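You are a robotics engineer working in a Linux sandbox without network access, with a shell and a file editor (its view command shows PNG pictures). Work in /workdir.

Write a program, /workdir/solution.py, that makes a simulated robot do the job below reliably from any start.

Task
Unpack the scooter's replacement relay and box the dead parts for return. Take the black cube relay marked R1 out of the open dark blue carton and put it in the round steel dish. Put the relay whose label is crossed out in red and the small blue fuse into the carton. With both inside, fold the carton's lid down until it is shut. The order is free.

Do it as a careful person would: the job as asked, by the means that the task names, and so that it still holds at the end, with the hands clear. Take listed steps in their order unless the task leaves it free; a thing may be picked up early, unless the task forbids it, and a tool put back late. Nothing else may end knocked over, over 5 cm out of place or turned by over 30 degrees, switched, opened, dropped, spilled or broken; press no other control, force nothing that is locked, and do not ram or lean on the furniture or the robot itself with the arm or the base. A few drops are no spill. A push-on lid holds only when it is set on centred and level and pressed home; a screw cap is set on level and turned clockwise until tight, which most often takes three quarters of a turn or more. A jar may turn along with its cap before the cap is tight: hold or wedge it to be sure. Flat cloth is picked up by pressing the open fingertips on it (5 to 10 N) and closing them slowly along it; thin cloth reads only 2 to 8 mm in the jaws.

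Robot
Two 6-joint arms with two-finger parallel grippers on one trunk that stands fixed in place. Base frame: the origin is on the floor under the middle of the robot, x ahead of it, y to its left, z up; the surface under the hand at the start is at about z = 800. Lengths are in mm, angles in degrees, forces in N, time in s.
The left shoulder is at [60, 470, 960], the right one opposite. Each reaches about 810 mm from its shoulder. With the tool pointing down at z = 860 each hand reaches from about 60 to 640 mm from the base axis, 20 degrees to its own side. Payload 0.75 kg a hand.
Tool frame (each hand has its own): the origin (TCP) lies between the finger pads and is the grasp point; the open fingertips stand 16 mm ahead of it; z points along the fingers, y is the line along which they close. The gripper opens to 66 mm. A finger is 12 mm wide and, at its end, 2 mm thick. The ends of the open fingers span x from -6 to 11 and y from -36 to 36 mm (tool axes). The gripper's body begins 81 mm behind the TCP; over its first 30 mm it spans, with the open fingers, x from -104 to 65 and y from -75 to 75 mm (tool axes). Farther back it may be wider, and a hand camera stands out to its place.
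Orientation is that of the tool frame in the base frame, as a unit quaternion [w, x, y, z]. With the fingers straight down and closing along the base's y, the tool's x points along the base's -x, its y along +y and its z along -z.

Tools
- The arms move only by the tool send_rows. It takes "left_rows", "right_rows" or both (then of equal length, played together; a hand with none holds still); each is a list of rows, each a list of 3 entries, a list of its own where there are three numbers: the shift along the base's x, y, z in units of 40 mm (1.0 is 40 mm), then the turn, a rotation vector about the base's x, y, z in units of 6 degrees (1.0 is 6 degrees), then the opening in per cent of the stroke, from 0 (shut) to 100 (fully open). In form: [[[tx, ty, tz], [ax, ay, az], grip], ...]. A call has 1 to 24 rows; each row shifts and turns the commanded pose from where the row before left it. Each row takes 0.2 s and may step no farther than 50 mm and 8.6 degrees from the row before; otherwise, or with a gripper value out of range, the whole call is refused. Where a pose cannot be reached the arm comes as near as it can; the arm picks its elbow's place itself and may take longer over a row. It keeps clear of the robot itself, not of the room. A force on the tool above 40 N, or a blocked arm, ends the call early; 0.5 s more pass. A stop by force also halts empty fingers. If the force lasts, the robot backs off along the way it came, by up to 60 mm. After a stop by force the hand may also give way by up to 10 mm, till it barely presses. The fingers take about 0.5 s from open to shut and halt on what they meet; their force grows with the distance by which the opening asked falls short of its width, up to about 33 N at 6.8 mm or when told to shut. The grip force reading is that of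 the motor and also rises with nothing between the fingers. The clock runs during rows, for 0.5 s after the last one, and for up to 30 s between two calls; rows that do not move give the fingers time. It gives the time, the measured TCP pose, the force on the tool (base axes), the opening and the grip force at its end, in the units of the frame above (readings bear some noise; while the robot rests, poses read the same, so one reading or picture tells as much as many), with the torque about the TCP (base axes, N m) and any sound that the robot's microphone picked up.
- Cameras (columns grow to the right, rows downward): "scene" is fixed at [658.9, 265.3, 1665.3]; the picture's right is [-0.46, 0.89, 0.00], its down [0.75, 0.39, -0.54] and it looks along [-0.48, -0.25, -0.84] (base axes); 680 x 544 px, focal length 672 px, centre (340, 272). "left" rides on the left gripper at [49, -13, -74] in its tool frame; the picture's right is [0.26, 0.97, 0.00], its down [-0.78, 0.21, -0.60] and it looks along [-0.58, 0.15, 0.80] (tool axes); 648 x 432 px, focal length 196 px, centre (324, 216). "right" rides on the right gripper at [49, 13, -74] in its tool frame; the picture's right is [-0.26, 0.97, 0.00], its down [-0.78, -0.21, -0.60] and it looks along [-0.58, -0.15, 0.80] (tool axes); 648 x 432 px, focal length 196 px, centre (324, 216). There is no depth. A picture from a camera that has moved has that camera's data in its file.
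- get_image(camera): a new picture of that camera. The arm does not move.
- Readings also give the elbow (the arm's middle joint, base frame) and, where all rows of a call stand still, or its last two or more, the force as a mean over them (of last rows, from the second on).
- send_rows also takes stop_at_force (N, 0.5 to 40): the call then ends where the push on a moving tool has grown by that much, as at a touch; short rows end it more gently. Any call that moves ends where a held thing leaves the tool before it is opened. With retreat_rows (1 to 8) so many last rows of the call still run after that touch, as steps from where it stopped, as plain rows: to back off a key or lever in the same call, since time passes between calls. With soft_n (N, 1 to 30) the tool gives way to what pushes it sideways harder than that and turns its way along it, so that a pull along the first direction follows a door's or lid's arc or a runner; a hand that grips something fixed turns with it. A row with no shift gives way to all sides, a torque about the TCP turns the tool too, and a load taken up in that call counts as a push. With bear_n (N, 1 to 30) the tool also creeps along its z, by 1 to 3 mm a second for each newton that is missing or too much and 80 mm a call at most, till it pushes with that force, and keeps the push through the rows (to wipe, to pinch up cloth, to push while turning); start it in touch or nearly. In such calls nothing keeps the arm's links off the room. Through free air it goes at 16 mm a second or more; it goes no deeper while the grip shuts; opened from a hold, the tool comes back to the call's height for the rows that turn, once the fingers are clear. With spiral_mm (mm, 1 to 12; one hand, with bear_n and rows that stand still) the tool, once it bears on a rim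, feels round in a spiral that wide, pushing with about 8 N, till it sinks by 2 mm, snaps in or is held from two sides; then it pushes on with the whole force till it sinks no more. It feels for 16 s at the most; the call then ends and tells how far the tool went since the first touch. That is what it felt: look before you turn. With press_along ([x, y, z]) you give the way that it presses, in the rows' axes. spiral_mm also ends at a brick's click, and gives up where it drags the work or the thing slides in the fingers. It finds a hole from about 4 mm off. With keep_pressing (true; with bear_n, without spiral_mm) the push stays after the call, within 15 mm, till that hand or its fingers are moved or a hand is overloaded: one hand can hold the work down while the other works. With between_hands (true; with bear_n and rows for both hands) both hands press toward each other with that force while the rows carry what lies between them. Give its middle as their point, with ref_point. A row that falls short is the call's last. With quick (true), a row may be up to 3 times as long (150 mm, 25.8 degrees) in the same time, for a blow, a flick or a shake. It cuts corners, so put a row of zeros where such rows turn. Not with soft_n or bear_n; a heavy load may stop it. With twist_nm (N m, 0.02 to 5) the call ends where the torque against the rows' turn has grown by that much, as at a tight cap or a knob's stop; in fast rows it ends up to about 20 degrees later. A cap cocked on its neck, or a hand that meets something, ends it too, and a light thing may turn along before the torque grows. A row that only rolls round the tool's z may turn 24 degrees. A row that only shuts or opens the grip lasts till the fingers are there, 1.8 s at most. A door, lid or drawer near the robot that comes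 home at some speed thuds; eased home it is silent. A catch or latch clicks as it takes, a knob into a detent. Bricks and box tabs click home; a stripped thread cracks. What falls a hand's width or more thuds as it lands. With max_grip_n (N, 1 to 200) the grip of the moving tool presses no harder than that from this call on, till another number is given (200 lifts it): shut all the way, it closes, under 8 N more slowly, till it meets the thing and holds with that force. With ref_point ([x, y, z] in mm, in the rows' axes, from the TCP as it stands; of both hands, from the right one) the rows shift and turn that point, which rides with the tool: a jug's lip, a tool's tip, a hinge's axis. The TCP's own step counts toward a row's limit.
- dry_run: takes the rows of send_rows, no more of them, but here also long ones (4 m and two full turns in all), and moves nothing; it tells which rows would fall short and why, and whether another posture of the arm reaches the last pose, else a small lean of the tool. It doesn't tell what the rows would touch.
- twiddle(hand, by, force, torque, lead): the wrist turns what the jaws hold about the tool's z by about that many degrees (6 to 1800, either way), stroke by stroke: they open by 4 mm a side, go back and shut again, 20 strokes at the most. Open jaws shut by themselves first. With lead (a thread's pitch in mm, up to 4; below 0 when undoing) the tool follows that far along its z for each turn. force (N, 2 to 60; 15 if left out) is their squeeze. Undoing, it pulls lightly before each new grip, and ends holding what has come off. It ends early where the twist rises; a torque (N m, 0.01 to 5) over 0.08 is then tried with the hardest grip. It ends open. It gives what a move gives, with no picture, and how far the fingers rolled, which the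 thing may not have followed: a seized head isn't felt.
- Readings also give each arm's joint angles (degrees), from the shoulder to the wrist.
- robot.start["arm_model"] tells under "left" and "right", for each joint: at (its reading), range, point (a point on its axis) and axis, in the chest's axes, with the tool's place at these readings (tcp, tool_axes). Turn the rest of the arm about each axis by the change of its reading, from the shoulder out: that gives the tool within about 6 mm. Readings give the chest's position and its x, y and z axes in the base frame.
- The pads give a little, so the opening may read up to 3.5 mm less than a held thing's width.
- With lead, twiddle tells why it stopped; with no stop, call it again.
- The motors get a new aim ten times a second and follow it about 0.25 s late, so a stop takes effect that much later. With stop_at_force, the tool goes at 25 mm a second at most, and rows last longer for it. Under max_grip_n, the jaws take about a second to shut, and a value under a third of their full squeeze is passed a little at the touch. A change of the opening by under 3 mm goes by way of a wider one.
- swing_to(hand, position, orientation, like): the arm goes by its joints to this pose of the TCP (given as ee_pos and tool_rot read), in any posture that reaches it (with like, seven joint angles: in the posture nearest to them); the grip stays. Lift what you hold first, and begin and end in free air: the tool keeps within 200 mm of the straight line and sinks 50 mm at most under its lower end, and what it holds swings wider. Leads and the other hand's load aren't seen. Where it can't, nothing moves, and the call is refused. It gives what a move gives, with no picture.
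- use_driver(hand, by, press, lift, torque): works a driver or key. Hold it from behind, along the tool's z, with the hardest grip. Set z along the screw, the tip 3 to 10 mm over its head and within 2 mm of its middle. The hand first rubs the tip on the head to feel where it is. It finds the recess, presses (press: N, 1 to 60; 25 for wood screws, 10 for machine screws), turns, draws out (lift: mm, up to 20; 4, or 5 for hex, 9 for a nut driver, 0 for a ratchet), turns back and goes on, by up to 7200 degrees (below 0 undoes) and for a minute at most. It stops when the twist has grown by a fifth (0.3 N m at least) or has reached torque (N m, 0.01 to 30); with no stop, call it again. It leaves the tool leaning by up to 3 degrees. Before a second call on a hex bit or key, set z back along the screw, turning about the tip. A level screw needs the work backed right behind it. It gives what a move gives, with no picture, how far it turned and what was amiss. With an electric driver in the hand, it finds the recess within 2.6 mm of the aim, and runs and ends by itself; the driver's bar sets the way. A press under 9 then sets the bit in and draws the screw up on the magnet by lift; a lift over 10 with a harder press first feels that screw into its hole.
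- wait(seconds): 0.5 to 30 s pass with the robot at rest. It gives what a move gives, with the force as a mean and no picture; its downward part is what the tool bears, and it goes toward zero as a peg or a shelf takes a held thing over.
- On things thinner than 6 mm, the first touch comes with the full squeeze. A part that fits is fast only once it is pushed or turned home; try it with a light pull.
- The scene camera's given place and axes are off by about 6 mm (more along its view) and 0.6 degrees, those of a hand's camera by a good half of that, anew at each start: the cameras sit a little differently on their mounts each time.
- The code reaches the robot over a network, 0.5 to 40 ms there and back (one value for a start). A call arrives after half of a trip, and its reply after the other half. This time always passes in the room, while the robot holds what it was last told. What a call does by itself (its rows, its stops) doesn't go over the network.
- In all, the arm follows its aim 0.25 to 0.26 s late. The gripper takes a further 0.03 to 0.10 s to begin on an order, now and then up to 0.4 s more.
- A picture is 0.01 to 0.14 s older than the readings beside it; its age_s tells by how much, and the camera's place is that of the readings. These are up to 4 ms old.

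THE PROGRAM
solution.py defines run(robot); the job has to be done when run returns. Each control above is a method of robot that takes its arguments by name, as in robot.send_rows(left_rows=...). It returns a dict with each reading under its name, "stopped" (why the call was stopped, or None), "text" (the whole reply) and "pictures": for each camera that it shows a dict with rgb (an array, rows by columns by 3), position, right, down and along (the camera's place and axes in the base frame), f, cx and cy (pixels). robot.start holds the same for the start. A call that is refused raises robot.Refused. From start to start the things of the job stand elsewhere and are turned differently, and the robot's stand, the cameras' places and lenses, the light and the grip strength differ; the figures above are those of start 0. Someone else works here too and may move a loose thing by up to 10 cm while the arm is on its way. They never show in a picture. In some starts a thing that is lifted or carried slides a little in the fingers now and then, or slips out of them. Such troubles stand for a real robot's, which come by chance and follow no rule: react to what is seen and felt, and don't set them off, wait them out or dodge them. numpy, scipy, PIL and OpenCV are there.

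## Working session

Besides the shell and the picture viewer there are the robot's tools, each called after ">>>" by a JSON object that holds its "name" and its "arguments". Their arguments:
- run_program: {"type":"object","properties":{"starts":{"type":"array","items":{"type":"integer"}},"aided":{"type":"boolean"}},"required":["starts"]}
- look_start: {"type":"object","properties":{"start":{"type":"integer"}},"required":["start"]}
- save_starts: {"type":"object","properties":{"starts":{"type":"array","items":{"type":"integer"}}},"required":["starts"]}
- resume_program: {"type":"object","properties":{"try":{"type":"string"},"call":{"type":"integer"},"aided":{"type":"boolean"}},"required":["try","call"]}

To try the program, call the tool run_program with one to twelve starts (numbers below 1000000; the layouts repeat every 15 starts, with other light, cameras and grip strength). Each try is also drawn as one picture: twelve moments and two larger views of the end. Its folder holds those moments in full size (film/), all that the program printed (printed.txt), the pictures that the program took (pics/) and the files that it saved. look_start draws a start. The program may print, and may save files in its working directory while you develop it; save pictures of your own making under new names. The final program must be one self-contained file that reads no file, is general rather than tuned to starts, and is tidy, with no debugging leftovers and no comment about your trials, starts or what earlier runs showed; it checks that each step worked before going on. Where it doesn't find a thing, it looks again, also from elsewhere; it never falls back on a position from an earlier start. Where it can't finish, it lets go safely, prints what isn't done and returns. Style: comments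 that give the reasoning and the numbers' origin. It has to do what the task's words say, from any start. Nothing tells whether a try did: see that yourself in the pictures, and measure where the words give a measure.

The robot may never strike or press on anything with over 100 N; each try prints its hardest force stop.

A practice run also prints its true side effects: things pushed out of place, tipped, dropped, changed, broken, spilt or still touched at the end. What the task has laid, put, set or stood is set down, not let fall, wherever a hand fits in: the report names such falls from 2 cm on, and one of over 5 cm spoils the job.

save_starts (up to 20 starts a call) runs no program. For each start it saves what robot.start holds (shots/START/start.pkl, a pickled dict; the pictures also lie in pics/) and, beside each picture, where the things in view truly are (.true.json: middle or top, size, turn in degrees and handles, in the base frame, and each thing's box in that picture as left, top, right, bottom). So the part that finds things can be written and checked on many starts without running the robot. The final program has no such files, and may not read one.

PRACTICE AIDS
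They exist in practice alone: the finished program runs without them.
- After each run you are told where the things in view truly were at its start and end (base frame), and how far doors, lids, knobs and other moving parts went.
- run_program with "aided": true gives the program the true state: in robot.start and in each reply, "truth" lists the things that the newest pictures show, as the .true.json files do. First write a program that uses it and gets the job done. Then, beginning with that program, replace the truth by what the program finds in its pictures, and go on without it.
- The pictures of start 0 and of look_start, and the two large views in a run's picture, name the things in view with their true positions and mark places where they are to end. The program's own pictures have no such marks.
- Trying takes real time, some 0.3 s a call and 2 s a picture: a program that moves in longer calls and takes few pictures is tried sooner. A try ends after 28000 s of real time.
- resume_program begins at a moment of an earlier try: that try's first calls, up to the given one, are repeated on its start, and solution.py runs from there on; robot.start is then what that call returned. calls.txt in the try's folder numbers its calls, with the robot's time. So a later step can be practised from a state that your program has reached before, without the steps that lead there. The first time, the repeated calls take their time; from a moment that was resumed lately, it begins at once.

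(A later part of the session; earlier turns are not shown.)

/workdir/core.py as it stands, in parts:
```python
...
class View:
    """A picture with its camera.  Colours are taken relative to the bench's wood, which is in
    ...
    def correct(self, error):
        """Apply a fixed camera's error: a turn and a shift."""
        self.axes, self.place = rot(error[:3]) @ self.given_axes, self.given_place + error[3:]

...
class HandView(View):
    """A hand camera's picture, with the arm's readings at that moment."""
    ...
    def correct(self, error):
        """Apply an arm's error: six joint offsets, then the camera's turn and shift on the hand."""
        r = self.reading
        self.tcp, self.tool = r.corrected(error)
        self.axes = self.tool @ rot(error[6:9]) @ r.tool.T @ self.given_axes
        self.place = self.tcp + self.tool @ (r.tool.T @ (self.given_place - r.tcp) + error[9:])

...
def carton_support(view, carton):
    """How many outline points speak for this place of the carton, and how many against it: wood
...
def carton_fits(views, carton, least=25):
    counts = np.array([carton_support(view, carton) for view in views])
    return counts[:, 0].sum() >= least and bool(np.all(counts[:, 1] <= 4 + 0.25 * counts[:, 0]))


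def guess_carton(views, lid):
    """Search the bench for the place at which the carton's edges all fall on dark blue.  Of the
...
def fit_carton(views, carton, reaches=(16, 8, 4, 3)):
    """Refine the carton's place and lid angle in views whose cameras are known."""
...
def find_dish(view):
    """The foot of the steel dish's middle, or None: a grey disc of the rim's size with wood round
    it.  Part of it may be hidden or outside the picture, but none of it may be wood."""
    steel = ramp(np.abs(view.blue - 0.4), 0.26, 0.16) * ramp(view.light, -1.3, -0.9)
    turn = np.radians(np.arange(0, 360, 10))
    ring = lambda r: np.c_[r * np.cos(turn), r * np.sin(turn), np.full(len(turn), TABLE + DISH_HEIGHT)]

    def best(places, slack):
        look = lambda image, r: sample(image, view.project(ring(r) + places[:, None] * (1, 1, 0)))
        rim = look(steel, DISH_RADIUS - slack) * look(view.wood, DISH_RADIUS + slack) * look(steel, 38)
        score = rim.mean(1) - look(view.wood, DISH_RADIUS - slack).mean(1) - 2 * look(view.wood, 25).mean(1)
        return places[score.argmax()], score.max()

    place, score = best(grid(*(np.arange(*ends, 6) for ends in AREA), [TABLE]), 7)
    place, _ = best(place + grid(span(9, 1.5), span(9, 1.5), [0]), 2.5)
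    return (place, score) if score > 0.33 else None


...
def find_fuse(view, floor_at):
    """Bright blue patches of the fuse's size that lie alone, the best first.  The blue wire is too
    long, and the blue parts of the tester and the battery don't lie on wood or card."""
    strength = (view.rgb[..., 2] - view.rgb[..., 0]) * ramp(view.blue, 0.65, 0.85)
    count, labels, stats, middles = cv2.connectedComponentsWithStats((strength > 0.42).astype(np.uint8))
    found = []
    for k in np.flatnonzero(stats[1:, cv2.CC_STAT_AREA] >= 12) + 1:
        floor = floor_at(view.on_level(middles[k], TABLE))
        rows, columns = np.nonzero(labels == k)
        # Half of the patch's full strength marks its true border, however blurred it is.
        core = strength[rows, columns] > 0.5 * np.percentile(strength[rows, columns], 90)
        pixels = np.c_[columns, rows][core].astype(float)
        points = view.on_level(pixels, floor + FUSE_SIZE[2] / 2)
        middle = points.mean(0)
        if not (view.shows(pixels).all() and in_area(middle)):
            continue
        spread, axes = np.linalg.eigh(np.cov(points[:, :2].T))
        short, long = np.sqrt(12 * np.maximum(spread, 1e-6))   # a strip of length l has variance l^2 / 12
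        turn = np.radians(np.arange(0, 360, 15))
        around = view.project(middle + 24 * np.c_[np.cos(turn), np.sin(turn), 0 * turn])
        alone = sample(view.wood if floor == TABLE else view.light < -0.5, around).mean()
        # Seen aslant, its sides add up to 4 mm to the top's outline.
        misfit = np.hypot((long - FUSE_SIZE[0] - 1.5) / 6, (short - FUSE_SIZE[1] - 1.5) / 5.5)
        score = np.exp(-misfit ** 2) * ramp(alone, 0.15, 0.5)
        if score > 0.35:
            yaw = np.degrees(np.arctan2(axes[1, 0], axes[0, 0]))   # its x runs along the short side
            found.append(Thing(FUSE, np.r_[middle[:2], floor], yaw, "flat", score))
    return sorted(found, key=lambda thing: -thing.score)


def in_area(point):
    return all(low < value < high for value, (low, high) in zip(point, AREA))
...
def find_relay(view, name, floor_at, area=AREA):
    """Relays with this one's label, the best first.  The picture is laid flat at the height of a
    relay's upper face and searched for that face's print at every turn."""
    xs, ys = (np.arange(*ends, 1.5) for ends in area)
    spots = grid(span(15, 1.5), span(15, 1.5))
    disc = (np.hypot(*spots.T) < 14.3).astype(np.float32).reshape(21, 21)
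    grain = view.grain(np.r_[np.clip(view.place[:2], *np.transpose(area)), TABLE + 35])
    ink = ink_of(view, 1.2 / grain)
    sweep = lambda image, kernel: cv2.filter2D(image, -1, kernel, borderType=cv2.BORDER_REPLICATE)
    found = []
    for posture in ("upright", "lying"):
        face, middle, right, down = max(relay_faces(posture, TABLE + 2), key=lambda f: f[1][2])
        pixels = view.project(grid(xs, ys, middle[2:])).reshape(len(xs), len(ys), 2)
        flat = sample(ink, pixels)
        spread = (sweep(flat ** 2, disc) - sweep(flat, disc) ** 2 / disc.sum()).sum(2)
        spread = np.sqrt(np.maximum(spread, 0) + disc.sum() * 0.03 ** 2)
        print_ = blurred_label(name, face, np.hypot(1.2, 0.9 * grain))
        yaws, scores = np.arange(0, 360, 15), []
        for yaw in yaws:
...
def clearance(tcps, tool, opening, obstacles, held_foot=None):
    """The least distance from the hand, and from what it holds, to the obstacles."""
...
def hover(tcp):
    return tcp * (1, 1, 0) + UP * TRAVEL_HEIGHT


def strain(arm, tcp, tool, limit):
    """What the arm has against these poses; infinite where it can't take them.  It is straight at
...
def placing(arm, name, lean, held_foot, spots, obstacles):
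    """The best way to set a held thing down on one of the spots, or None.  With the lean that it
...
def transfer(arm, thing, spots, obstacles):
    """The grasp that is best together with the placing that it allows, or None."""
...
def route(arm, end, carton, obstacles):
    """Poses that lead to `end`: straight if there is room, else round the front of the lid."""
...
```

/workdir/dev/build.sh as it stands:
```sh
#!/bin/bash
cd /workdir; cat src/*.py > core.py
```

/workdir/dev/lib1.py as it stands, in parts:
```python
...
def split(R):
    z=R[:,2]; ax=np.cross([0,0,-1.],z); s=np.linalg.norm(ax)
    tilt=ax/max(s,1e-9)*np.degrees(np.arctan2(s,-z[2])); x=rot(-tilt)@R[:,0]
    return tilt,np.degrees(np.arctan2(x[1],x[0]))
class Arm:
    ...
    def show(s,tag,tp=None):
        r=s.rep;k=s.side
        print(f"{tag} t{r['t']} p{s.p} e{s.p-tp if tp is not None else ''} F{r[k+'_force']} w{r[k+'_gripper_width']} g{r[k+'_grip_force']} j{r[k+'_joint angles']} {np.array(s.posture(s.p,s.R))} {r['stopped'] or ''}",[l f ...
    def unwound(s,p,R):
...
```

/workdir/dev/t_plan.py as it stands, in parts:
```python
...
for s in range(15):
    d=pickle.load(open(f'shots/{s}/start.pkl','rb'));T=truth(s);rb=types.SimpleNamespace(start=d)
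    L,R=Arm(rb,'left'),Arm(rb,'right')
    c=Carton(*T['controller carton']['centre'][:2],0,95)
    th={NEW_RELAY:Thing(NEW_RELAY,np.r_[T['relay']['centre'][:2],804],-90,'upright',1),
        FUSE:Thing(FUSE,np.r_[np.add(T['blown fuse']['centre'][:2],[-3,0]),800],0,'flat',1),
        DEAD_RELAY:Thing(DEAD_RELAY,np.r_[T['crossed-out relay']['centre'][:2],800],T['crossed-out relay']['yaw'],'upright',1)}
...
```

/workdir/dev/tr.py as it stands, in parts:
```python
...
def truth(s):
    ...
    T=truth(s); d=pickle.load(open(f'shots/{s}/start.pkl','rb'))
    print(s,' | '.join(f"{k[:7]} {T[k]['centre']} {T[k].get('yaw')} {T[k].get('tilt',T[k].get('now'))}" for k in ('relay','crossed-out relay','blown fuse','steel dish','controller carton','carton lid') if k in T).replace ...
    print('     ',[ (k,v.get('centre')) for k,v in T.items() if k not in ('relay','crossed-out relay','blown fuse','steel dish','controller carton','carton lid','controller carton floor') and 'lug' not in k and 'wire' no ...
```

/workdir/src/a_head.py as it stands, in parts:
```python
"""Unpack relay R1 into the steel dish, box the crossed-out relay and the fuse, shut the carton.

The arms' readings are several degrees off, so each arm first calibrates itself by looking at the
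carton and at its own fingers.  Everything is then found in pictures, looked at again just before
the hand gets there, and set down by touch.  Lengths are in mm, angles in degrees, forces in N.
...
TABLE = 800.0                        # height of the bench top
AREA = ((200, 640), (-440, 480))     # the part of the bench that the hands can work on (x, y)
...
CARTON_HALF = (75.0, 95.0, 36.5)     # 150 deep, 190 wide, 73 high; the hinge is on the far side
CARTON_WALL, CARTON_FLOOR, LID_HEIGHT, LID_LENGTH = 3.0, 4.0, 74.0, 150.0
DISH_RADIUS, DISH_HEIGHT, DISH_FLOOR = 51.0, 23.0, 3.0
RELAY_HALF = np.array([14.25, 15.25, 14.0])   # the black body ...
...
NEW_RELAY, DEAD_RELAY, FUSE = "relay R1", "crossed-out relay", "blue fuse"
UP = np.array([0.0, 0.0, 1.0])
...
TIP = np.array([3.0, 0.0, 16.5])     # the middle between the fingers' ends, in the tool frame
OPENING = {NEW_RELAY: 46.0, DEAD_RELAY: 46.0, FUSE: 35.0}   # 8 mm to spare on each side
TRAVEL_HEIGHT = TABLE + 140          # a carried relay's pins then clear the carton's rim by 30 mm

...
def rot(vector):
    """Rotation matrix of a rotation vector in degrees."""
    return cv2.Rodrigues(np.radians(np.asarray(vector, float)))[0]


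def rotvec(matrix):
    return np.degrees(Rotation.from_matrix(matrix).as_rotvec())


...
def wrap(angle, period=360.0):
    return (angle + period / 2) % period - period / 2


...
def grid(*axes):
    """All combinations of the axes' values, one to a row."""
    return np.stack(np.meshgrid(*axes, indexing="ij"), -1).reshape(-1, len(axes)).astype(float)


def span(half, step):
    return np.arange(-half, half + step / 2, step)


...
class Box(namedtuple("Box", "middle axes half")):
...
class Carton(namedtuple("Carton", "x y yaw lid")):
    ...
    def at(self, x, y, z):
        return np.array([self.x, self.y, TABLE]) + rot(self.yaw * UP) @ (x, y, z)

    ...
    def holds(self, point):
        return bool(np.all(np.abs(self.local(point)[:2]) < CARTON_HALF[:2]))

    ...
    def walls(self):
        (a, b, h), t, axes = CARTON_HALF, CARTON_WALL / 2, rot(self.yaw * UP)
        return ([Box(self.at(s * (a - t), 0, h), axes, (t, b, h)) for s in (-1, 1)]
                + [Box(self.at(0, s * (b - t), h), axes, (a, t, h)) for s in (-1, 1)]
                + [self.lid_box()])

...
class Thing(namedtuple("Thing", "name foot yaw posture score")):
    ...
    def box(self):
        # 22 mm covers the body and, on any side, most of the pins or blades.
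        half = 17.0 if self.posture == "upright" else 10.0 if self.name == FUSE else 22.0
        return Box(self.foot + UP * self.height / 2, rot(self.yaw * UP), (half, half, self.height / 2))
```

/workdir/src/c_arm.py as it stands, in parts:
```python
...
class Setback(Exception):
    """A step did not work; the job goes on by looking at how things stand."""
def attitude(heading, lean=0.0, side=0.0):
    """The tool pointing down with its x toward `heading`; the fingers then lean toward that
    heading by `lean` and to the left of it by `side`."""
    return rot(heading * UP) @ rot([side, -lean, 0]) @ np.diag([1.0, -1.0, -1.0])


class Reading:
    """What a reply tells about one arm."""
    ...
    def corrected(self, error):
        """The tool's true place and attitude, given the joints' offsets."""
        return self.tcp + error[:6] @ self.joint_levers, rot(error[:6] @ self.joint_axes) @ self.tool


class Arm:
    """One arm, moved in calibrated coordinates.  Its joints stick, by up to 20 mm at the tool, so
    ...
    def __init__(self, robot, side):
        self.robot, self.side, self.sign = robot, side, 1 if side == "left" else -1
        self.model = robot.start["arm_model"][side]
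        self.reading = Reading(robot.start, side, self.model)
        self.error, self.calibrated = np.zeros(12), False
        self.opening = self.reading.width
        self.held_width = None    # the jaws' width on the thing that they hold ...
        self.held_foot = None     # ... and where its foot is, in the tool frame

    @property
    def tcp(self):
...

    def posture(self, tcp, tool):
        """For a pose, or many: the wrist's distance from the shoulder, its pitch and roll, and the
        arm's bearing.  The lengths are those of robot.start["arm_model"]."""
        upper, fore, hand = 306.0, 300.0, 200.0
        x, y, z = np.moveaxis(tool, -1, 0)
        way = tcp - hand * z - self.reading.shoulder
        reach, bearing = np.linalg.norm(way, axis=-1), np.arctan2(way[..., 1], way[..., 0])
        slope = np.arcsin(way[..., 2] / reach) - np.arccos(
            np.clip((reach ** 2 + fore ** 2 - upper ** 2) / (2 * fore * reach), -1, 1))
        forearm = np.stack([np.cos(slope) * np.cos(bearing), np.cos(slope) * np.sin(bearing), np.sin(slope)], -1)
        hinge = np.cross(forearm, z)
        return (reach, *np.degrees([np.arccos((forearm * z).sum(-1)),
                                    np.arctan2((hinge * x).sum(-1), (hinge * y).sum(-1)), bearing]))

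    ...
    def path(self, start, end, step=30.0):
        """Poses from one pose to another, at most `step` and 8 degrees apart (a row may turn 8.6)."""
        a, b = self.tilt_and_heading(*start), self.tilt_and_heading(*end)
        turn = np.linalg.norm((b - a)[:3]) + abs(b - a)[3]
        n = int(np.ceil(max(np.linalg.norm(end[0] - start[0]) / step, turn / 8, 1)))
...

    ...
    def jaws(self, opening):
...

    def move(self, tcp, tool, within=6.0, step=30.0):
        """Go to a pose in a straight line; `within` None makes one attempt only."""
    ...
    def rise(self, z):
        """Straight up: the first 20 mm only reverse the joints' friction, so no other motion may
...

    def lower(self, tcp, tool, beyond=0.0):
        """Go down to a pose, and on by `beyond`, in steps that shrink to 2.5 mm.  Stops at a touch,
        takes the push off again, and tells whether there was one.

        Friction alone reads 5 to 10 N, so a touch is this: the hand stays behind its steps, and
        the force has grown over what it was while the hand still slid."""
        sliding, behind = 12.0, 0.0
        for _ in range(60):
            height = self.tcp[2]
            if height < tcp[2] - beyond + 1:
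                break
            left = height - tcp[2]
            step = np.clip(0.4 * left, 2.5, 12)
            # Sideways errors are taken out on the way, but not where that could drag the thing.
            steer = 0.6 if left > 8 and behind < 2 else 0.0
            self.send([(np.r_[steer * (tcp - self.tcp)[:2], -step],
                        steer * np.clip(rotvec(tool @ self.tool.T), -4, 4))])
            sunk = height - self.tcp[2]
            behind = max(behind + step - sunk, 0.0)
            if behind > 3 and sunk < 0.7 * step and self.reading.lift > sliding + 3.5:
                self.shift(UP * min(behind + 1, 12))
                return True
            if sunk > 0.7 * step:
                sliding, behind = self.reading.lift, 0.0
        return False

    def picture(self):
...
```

```bash
cd /workdir && cat > src/e_job.py <<'E'
# ---------------------------------------------------------------------------------- the job

class Job:
    """The steps of the job, and where things were last seen."""

    def __init__(self, robot):
        self.robot = robot
        self.arms = [Arm(robot, side) for side in ("left", "right")]
        self.start_views = {arm: [HandView(robot.start["pictures"][arm.side], arm.reading)] for arm in self.arms}
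        self.scene_error = np.zeros(6)
        self.carton = self.dish = None
        self.things = {}
        self.done = set()

    # ------------------------------------------------------------------------------ looking

    def scene(self):
        view = View(self.robot.get_image(camera="scene")["pictures"]["scene"])
        view.correct(self.scene_error)
        return view

    def in_dish(self, point):
        return self.dish is not None and np.linalg.norm((point - self.dish)[:2]) < DISH_RADIUS - 12

    def floor_at(self, point):
        return TABLE + (CARTON_FLOOR if self.carton.holds(point) else DISH_FLOOR if self.in_dish(point) else 0)

    def is_home(self, thing):
        return self.in_dish(thing.foot) if thing.name == NEW_RELAY else self.carton.holds(thing.foot)

    def calibrate(self, arm):
        """Look at the carton from ever nearer, with the wrist at different turns."""
        views, scene = self.start_views.pop(arm, []) + [arm.picture()], self.scene()
        lid = self.carton.lid if self.carton else LID_OPEN
        carton = self.carton if self.carton and carton_fits([scene], self.carton) else guess_carton([scene] + views, lid)
        for poses in ([], [(-10, 200, 200, 0, 0), (-40, 70, 200, 45, 0), (-25, 25, 150, 0, 12)]):
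            for x, y, z, heading, lean in poses:
                self.travel(arm, carton.at(x, arm.sign * y, z), attitude(carton.yaw + arm.sign * heading, lean))
                views.append(arm.picture())
            carton, scene_error, error = calibrate(scene, views, carton)
            if not carton_fits(views + [scene], carton, least=40 * len(views)):
                self.carton = self.carton or carton
                raise Setback("the pictures of the carton don't agree")
            self.carton, self.scene_error, arm.error = carton, scene_error, error
        arm.calibrated = True
        self.note(scene)
        self.note(views[-1])

    def track_carton(self, view):
        """The carton is loose, so its place is checked in every picture.  Where one doesn't bear it
        out, the scene camera is asked too; a carton that is only hidden keeps its place."""
        views = [view]
        carton = fit_carton(views, self.carton)
        if not carton_fits(views, carton, least=60):
            views += [self.scene()] if isinstance(view, HandView) else []
            if carton_fits(views, self.carton, least=0):
                return
            carton = fit_carton(views, guess_carton(views, self.carton.lid))
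            if not carton_fits(views, carton):
                raise Setback("the carton is not where it was")
        self.carton = carton

    def note(self, view, area=AREA):
        """Note what the picture shows; gives the things that it showed."""
        dish = find_dish(view)
        if dish is not None:
            self.dish = dish
        seen = {}
        for name in (NEW_RELAY, DEAD_RELAY, FUSE):
            found = find_fuse(view, self.floor_at) if name == FUSE else find_relay(view, name, self.floor_at, area)
            if found:
                seen[name] = found[0]
        self.things.update(seen)
        return seen

    def look(self, arm):
        """Look round the hand, as far as a thing may have been moved or may have bounced."""
        view = arm.picture()
        self.track_carton(view)
        return self.note(view, [(max(low, c - 150), min(high, c + 150)) for (low, high), c in zip(AREA, arm.tcp)])

    def survey(self):
        """Pictures of the whole bench, one after another, till the caller has found what it wants."""
        for arm in self.arms:
            if arm.held_width is None:
                self.park(arm)
        view = self.scene()
        self.track_carton(view)
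        yield self.note(view)
        for arm in self.arms:
            if arm.held_width is None:
                self.activate(arm)
                for x, y, heading in ((-30, 25, 0), (-30, 210, 0), (110, 230, 45), (40, 330, 0)):
                    self.travel(arm, self.carton.at(x, arm.sign * y, 180), attitude(arm.sign * heading, 10))
                    yield self.look(arm)
                self.park(arm)

    def find(self, name):
        if name not in self.things and not any(name in seen for seen in self.survey()):
            raise Setback(f"the {name} is nowhere to be seen")
        return self.things[name]

    def find_dish(self):
        if self.dish is None and not any(self.dish is not None for _ in self.survey()):
            raise Setback("the dish is nowhere to be seen")
        return self.dish

    def see(self, arm, name):
        """The thing as the hand's camera shows it now."""
        del self.things[name]
        if name not in self.look(arm):
            raise Setback(f"the {name} is not where it was")
        return self.things[name]

    # ------------------------------------------------------------------------------ moving

    def obstacles(self, but=None):
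        boxes = self.carton.walls() + [thing.box() for thing in self.things.values() if thing.name != but]
        if self.dish is not None:   # the dish's wall as eight flat pieces
            for axes in (rot(turn * UP) for turn in range(0, 360, 45)):
                boxes.append(Box(self.dish + axes @ (DISH_RADIUS - 3, 0, DISH_HEIGHT / 2), axes,
                                 (3.0, 20.0, DISH_HEIGHT / 2)))
        return boxes

    def travel(self, arm, tcp, tool):
        arm.rise(TRAVEL_HEIGHT)
        for pose in route(arm, (tcp, tool), self.carton, self.carton.walls()) if self.carton else [(tcp, tool)]:
            arm.move(*pose, within=12)

    def park(self, arm):
        """To its own side, out of the other hand's way and the scene camera's, looking inward."""
        pose = np.array([220, arm.sign * 310, TABLE + 270]), attitude(arm.sign * 90)
        if not arm.is_at(*pose, within=25):
            self.travel(arm, *pose)

    def activate(self, arm):
        """Make room for this arm, and calibrate it when it is first needed."""
        for other in self.arms:
            if other is not arm or not arm.calibrated:
                self.park(other)
        if not arm.calibrated:
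            self.calibrate(arm)

    # ------------------------------------------------------------------------------ the parts

    def spots(self, name):
        """Where the thing may be set down: mid-dish, or in the carton clear of the lid."""
        if name == NEW_RELAY:
            return [self.find_dish() + UP * DISH_FLOOR]
        return [self.carton.at(x, y, CARTON_FLOOR) for x, y in grid((-30, -10, 10), span(36, 12))]

    def grasp(self, arm, thing):
        return transfer(arm, thing, self.spots(thing.name), self.obstacles(but=thing.name))

    def pick(self, arm, thing):
        """Look from above till the hand stands over the thing, and once more just over it."""
        name = thing.name
        arm.opening = OPENING[name]
        for looks in range(5):
            plan = self.grasp(arm, thing)
            if plan is None:
                raise Setback(f"the {arm.side} hand can't get at the {name}")
            if looks and arm.is_at(hover(plan.tcp), plan.tool, within=20):
                break
            self.travel(arm, hover(plan.tcp), plan.tool)
            thing = self.see(arm, name)
        else:
            raise Setback(f"the {name} doesn't keep its place")
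        arm.move(hover(plan.tcp), plan.tool, within=5)
        if arm.lower(plan.tcp + 32 * UP, plan.tool, fine=False):
            raise Setback(f"something is in the way over the {name}")
        seen = self.see(arm, name)
        turn = wrap(seen.yaw - thing.yaw, 180 if name == FUSE else 90)
        if np.linalg.norm(seen.foot - thing.foot) > 9 or abs(turn) > 15:
            raise Setback(f"the {name} has moved")
        tcp, tool = plan.tcp + seen.foot - thing.foot, rot(turn * UP) @ plan.tool
        arm.move(np.r_[tcp[:2], arm.tcp[2]], tool, within=2.5)
        # The fuse is 5 mm thick, less than the doubt about the height: the tips feel for the bench.
        touched = arm.lower(tcp, tool, beyond=12 if name == FUSE else 0)
        if touched and arm.tcp[2] > tcp[2] + 9:
            raise Setback(f"a finger came down on something beside the {name}")
        arm.held_foot, arm.held_lean = (seen.foot - arm.tcp) @ arm.tool * (1, 0, 1), plan.lean
        del self.things[name]
        arm.jaws(0)
        arm.jaws(0)
        if abs(arm.reading.width - WIDTH[name]) > 4.5:
            width = arm.reading.width
            arm.jaws(OPENING[name])
            raise Setback(f"the jaws closed to {width:.0f} mm, which is not the {name}")
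        arm.held_width, arm.held_name = arm.reading.width, name
        arm.rise(TRAVEL_HEIGHT)

    def put(self, arm, spots):
        """Carry the held thing over one of the spots, look, and set it down by touch."""
        name = arm.held_name
        for looks in range(5):
            plan = placing(arm, name, arm.held_lean, arm.held_foot, spots(name), self.obstacles(but=name))
            if plan is None:
                raise Setback(f"there is no room to set the {name} down")
            if looks and arm.is_at(hover(plan.tcp), plan.tool, within=20):
                break
            self.travel(arm, hover(plan.tcp), plan.tool)
            if name == NEW_RELAY:
                self.dish = None
            self.look(arm)
            self.things.pop(name, None)
        else:
            raise Setback(f"the place for the {name} doesn't keep still")
        arm.move(hover(plan.tcp), plan.tool, within=5)
        # The thing may have slid down in the fingers, so the small steps begin 6 mm early.
        if not arm.lower(plan.tcp + 6 * UP, plan.tool, beyond=22) or arm.tcp[2] > plan.tcp[2] + 22:
            raise Setback(f"the {name} did not touch down where it should")
        arm.held_width = None
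        arm.jaws(OPENING[name])
        arm.rise(TRAVEL_HEIGHT)
        self.look(arm)

    def stow(self, name):
        """Bring one part to its place, and see it there."""
        arm = next((arm for arm in self.arms if arm.held_width is not None), None)
        if arm is None:
            thing = self.find(name)
            plans = [(self.grasp(arm, thing), arm) for arm in self.arms]
            arm = min(plans, key=lambda entry: entry[0].cost if entry[0] else np.inf)[1]
            self.activate(arm)
            thing = self.find(name)
            if not self.is_home(thing):
                self.pick(arm, thing)
        if arm.held_width is not None:
            self.put(arm, self.spots)
        if not self.is_home(self.find(name)):
            raise Setback(f"the {name} is not in its place")

    # ------------------------------------------------------------------------------ the lid

    def lid_pose(self, arm, tool, angle, radius=125.0, y=55.0):
        """The pose that has the shut fingers' ends on the outside of a lid at this angle."""
        a = np.radians(angle)
        tip = self.carton.at(CARTON_HALF[0] - radius * np.cos(a), arm.sign * y, LID_HEIGHT + 2 + radius * np.sin(a))
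        return tip - tool @ TIP, tool

    def lid_entry(self, arm, tool):
        """Beside the lid and then behind it: from above, the arm would not reach."""
        return [self.lid_pose(arm, tool, self.carton.lid + 24, 138, y) for y in (170, 55)]

    def lid_cost(self, arm, lean, side):
        tool = attitude(self.carton.yaw, lean, -arm.sign * side)
        (beside, _), (behind, _) = self.lid_entry(arm, tool)
        room = clearance(np.linspace(beside, behind, 8), tool, 0, self.carton.walls())
        ends = np.array([behind, self.lid_pose(arm, tool, 0)[0]])
        return strain(arm, ends, tool, 530).sum() + (max(25 - room, 0) / 4) ** 2 + (lean / 10) ** 2 + (side / 25) ** 2

    def shut_lid(self):
        """Fold the lid down with the shut fingers, along its arc, so as not to shove the carton."""
        choices = list(itertools.product(self.arms, (0, 8, 16), (15, 25, 35, 45)))
        arm, lean, side = min(choices, key=lambda choice: self.lid_cost(*choice))
        self.activate(arm)
        arm.opening = 0
        for _ in range(3):
            carton, tool = self.carton, attitude(self.carton.yaw, lean, -arm.sign * side)
            self.travel(arm, *self.lid_entry(arm, tool)[0])
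            self.track_carton(self.scene())
            if np.linalg.norm(np.subtract(self.carton, carton)) < 15:
                break
        else:
            raise Setback("the carton doesn't keep its place")
        for pose in self.lid_entry(arm, tool):
            arm.move(*pose, step=20)
        for angle in np.arange(self.carton.lid, 10, -14):
            arm.move(*self.lid_pose(arm, tool, angle), within=None, step=8)
            self.carton = self.carton._replace(lid=angle)
        tcp = self.lid_pose(arm, tool, 0)[0]
        touched = arm.lower(tcp, tool, beyond=12)
        gap = arm.tcp[2] - tcp[2]
        self.carton = self.carton._replace(lid=0.0)
        self.park(arm)
        self.track_carton(arm.picture())
        if not touched or gap > 8 or self.carton.lid > 5:
            raise Setback("the lid is not shut")

    # ------------------------------------------------------------------------------ the whole

    def next_step(self):
        # The fuse goes in before the relay: the fingers have to reach the carton's floor with it,
        # while the relay can be set down beside it from higher up.
        if self.carton is None:
            self.activate(self.arms[0])
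        for name in (NEW_RELAY, FUSE, DEAD_RELAY):
            if name not in self.done:
                self.stow(name)
                self.done.add(name)
                print(f"The {name} is in its place.")
                return
        self.shut_lid()
        self.done.add("lid")
        print("The lid is shut.")

    def recover(self):
        for arm in self.arms:
            arm.rise(TRAVEL_HEIGHT)

    def work(self):
        setbacks = 0
        while len(self.done) < 4 and setbacks < 12:
            try:
                self.next_step()
            except Setback as why:
                setbacks += 1
                print(f"Setback: {why}.")
                self.recover()
        for arm in self.arms:
            self.park(arm)


def run(robot):
    Job(robot).work()
E
python - <<'E'
p='/workdir/src/a_head.py';s=open(p).read()
s=s.replace("DISH_RADIUS, DISH_HEIGHT","LID_OPEN = 95.0                      # a first guess of the open lid's angle; it is then measured\nDISH_RADIUS, DISH_HEIGHT",1)
s=s.replace("TRAVEL_HEIGHT =","WIDTH = {NEW_RELAY: 28.5, DEAD_RELAY: 28.5, FUSE: 18.0}     # as the jaws read it; the pads give 1 mm\nTRAVEL_HEIGHT =",1)
open(p,'w').write(s)
p='/workdir/src/c_arm.py';s=open(p).read()
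s=s.replace('''        self.held_width = None    # the jaws' width on the thing that they hold ...
        self.held_foot = None     # ... and where its foot is, in the tool frame
''','''        self.held_width = None    # the jaws' width on the thing that they hold ...
        self.held_foot = None     # ... and where its foot is, in the tool frame
        self.held_name = self.held_lean = None
''')
s=s.replace('''    def posture(self''','''    def is_at(self, tcp, tool, within):
        return np.linalg.norm(tcp - self.tcp) < within and np.linalg.norm(rotvec(tool @ self.tool.T)) < 20

    def posture(self''')
s=s.replace("def lower(self, tcp, tool, beyond=0.0):","def lower(self, tcp, tool, beyond=0.0, fine=True):").replace("step = np.clip(0.4 * left, 2.5, 12)","step = np.clip(0.35 * left, 2.5, 10) if fine else np.clip(left, 4, 12)").replace("if height < tcp[2] - beyond + 1:","if height < tcp[2] - beyond + (1.2 if fine else 3):").replace("if left > 8 and behind < 2","if (left > 8 or not fine) and behind < 2")
open(p,'w').write(s)
p='/workdir/src/b_vision.py';s=open(p).read()
s=s.replace("return (place, score) if score > 0.33 else None","return place if score > 0.33 else None")
s=s.replace('for posture in ("upright", "lying"):','for posture in ("upright",):').replace("    return sorted(found, key=lambda thing: -thing.score)\n\n\n","    return sorted(found, key=lambda thing: -thing.score)\n\n\n")
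i=s.rindex("    return sorted(found, key=lambda thing: -thing.score)")
s=s[:i]+"    return sorted((thing for thing in found if thing.score > 0.76), key=lambda thing: -thing.score)\n\n\n"
open(p,'w').write(s)
E
cat > dev/harness.py <<'E'
"""Dev wrapper: logs every call, saves every picture with the state, compares sightings with the truth."""
import sys,pickle,time,traceback,numpy as np
sys.path.insert(0,'/workdir')
import core
np.set_printoptions(precision=1,suppress=True,linewidth=220)
class Tee:
    def __init__(s,*f):s.f=f
    def write(s,x):[f.write(x) for f in s.f]
    def flush(s):[f.flush() for f in s.f]
class Proxy:
    def __init__(s,r,log):
        s.r=r;s.start=r.start;s.Refused=r.Refused;s.log=log;s.n=0;s.last=r.start;s.truth=None;s.job=None;s.k=0
    def where(s): return '/'.join(f.name for f in traceback.extract_stack() if f.filename.endswith('core.py') and f.name not in('work','next_step','send','run','<genexpr>'))
    def send_rows(s,**kw):
        rep=s.r.send_rows(**kw);s.last=rep;s.n+=1
        side='left' if 'left_rows' in kw else 'right';rows=kw[side+'_rows'];a=s.job.arms[side=='right']
        p,R=core.Reading(rep,side,a.model).corrected(a.error)
        ex=[l for l in rep['text'].split('\n') if not l.startswith(('left_','right_','t:','chest','left joints','right joints'))]
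        print(f"{s.n} t{rep['t']:.0f} {side[0]} {s.where()} n{len(rows)} d{np.sum([r[0] for r in rows],0)*40} p{p} h{np.degrees(np.arctan2(R[1,0],R[0,0])):.0f} F{rep[side+'_force']} w{rep[side+'_gripper_width']} g{rep[side+'_grip_force']} r{a.posture(p,R)[0]:.0f}",ex or '',file=s.log)
        return rep
    def get_image(s,camera):
        rep=s.r.get_image(camera=camera);s.truth=rep.get('truth');s.n+=1;s.k+=1;j=s.job
        pickle.dump(dict(s.last,pictures=rep['pictures'],truth=s.truth,arm_model=s.start['arm_model'],errors=[a.error for a in j.arms],scene_error=j.scene_error,carton=j.carton and tuple(j.carton),dish=j.dish,where=s.where()),open(f'snap_{s.n:03d}_{camera}.pkl','wb'))
        print(f"{s.n} PIC {camera} {s.where()}",file=s.log)
        if s.truth: print('      truth',' '.join(f"{t['name'][:7]}{np.array(t['centre'])}{t.get('yaw',t.get('now'))}/{t.get('tilt','')}" for t in s.truth if 'centre' in t and t['name'] in('relay','crossed-out relay','blown fuse','steel dish','controller carton','carton lid') and not(t['name']=='relay' and t['tilt']>170 and t['centre'][0]>500)),file=s.log)
        return rep
def run(robot,patch=None):
    log=open('log.txt','w',buffering=1);out=sys.stdout;sys.stdout=Tee(out,log)
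    P=Proxy(robot,log);pickle.dump(dict(robot.start),open('start.pkl','wb'))
    class J(core.Job):
        def note(s,view,*a,**k):
            seen=super().note(view,*a,**k)
            print('      seen',' '.join(f"{n[:7]}{t.foot}{t.yaw:.0f} {t.posture} {t.score:.2f}" for n,t in seen.items()),'dish',s.dish,'carton',np.array(s.carton),core.carton_support(view,s.carton),file=log);return seen
        def calibrate(s,arm):
            try: super().calibrate(arm)
            finally: print('      calib',arm.side,arm.error,s.scene_error,np.array(s.carton),file=log)
    if patch: J=patch(J)
    P.job=j=J(P);t=time.process_time()
    try: j.work()
    finally:
        print(f'calls {P.n} pics {P.k} cpu {time.process_time()-t:.0f}');sys.stdout=out
E
cat > solution.py <<'E'
import sys; sys.path.insert(0,'/workdir/dev')
from harness import run
E
dev/build.sh; python -c "import core"
```

```text
(no output)
```

>>> {"name": "run_program", "arguments": {"starts": [2], "aided": true}}

```text
start 2: the program ran to its end; ended at 199 s after 206 calls; force stops 0; side effects: none; picture: runs/009_start2/film.png
truly, at the start (base frame, mm): relay middle [340.0, 0.0, 824.0], turned -90.0 degrees; steel dish middle [307.0, 317.0, 812.0], turned -2.0 degrees; crossed-out relay middle [379.0, -224.0, 820.0], turned -45.0 degrees; controller carton top [340.0, 0.0, 804.0], turned -90.0 degrees; blown fuse middle [297.0, -180.0, 802.0], turned -90.0 degrees; controller carton middle [340.0, 0.0, 836.0], turned -90.0 degrees; carton lid middle [422.0, 0.0, 949.0], turned to 95.0 degrees (shut 0.0, open 170.0); relay middle [510.0, 0.0, 820.0], turned -40.0 degrees; relay middle [530.0, 130.0, 820.0], turned -76.0 degrees; blue ring lug middle [491.0, -126.0, 803.0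], turned -85.0 degrees; green ring lug middle [525.0, -114.0, 803.0], turned -89.0 degrees
truly, at the end (base frame, mm): relay middle [308.0, 316.0, 824.0], turned -46.0 degrees; steel dish middle [307.0, 317.0, 812.0], turned -2.0 degrees; controller carton middle [338.0, -3.0, 836.0], turned -90.0 degrees; carton lid middle [338.0, -3.0, 874.0], turned to -0.0 degrees (shut 0.0, open 170.0); lead battery middle [540.0, 340.0, 851.0], turned 2.0 degrees; socket wrench middle [515.0, -334.0, 806.0], turned -81.0 degrees; right bench drawer middle [355.0, -290.0, 684.0], slid to 0.0 (shut 0.0, open 320.0); blue ring lug middle [491.0, -126.0, 803.0], turned -85.0 degrees; insulating tape middle [520.0, -490.0, 809.0], turned -90.0 degrees; relay middle [530.0, 130.0, 820.0], turned -76.0 degrees; green ring lug middle [525.0, -114.0, 803.0], turned -89.0 degrees
truly, parts that move: carton lid turns from 0 (shut) to 170 (open) degrees: 95 at the start, -0 to 95.1 on the way, -0 at the end; left bench drawer slides from 0 (shut) to 320 (open) mm: 0 at the start, 0 to 0 on the way, 0 at the end; right bench drawer slides from 0 (shut) to 320 (open) mm: 0 at the start, 0 to 0 on the way, 0 at the end; tester power switch turns from -16 (shut) to 16 (open) degrees: -16 at the start, -16 to -16 on the way, -16 at the end
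The relay R1 is in its place.
The blue fuse is in its place.
The crossed-out relay is in its place.
The lid is shut.
calls 206 pics 37 cpu 30
```

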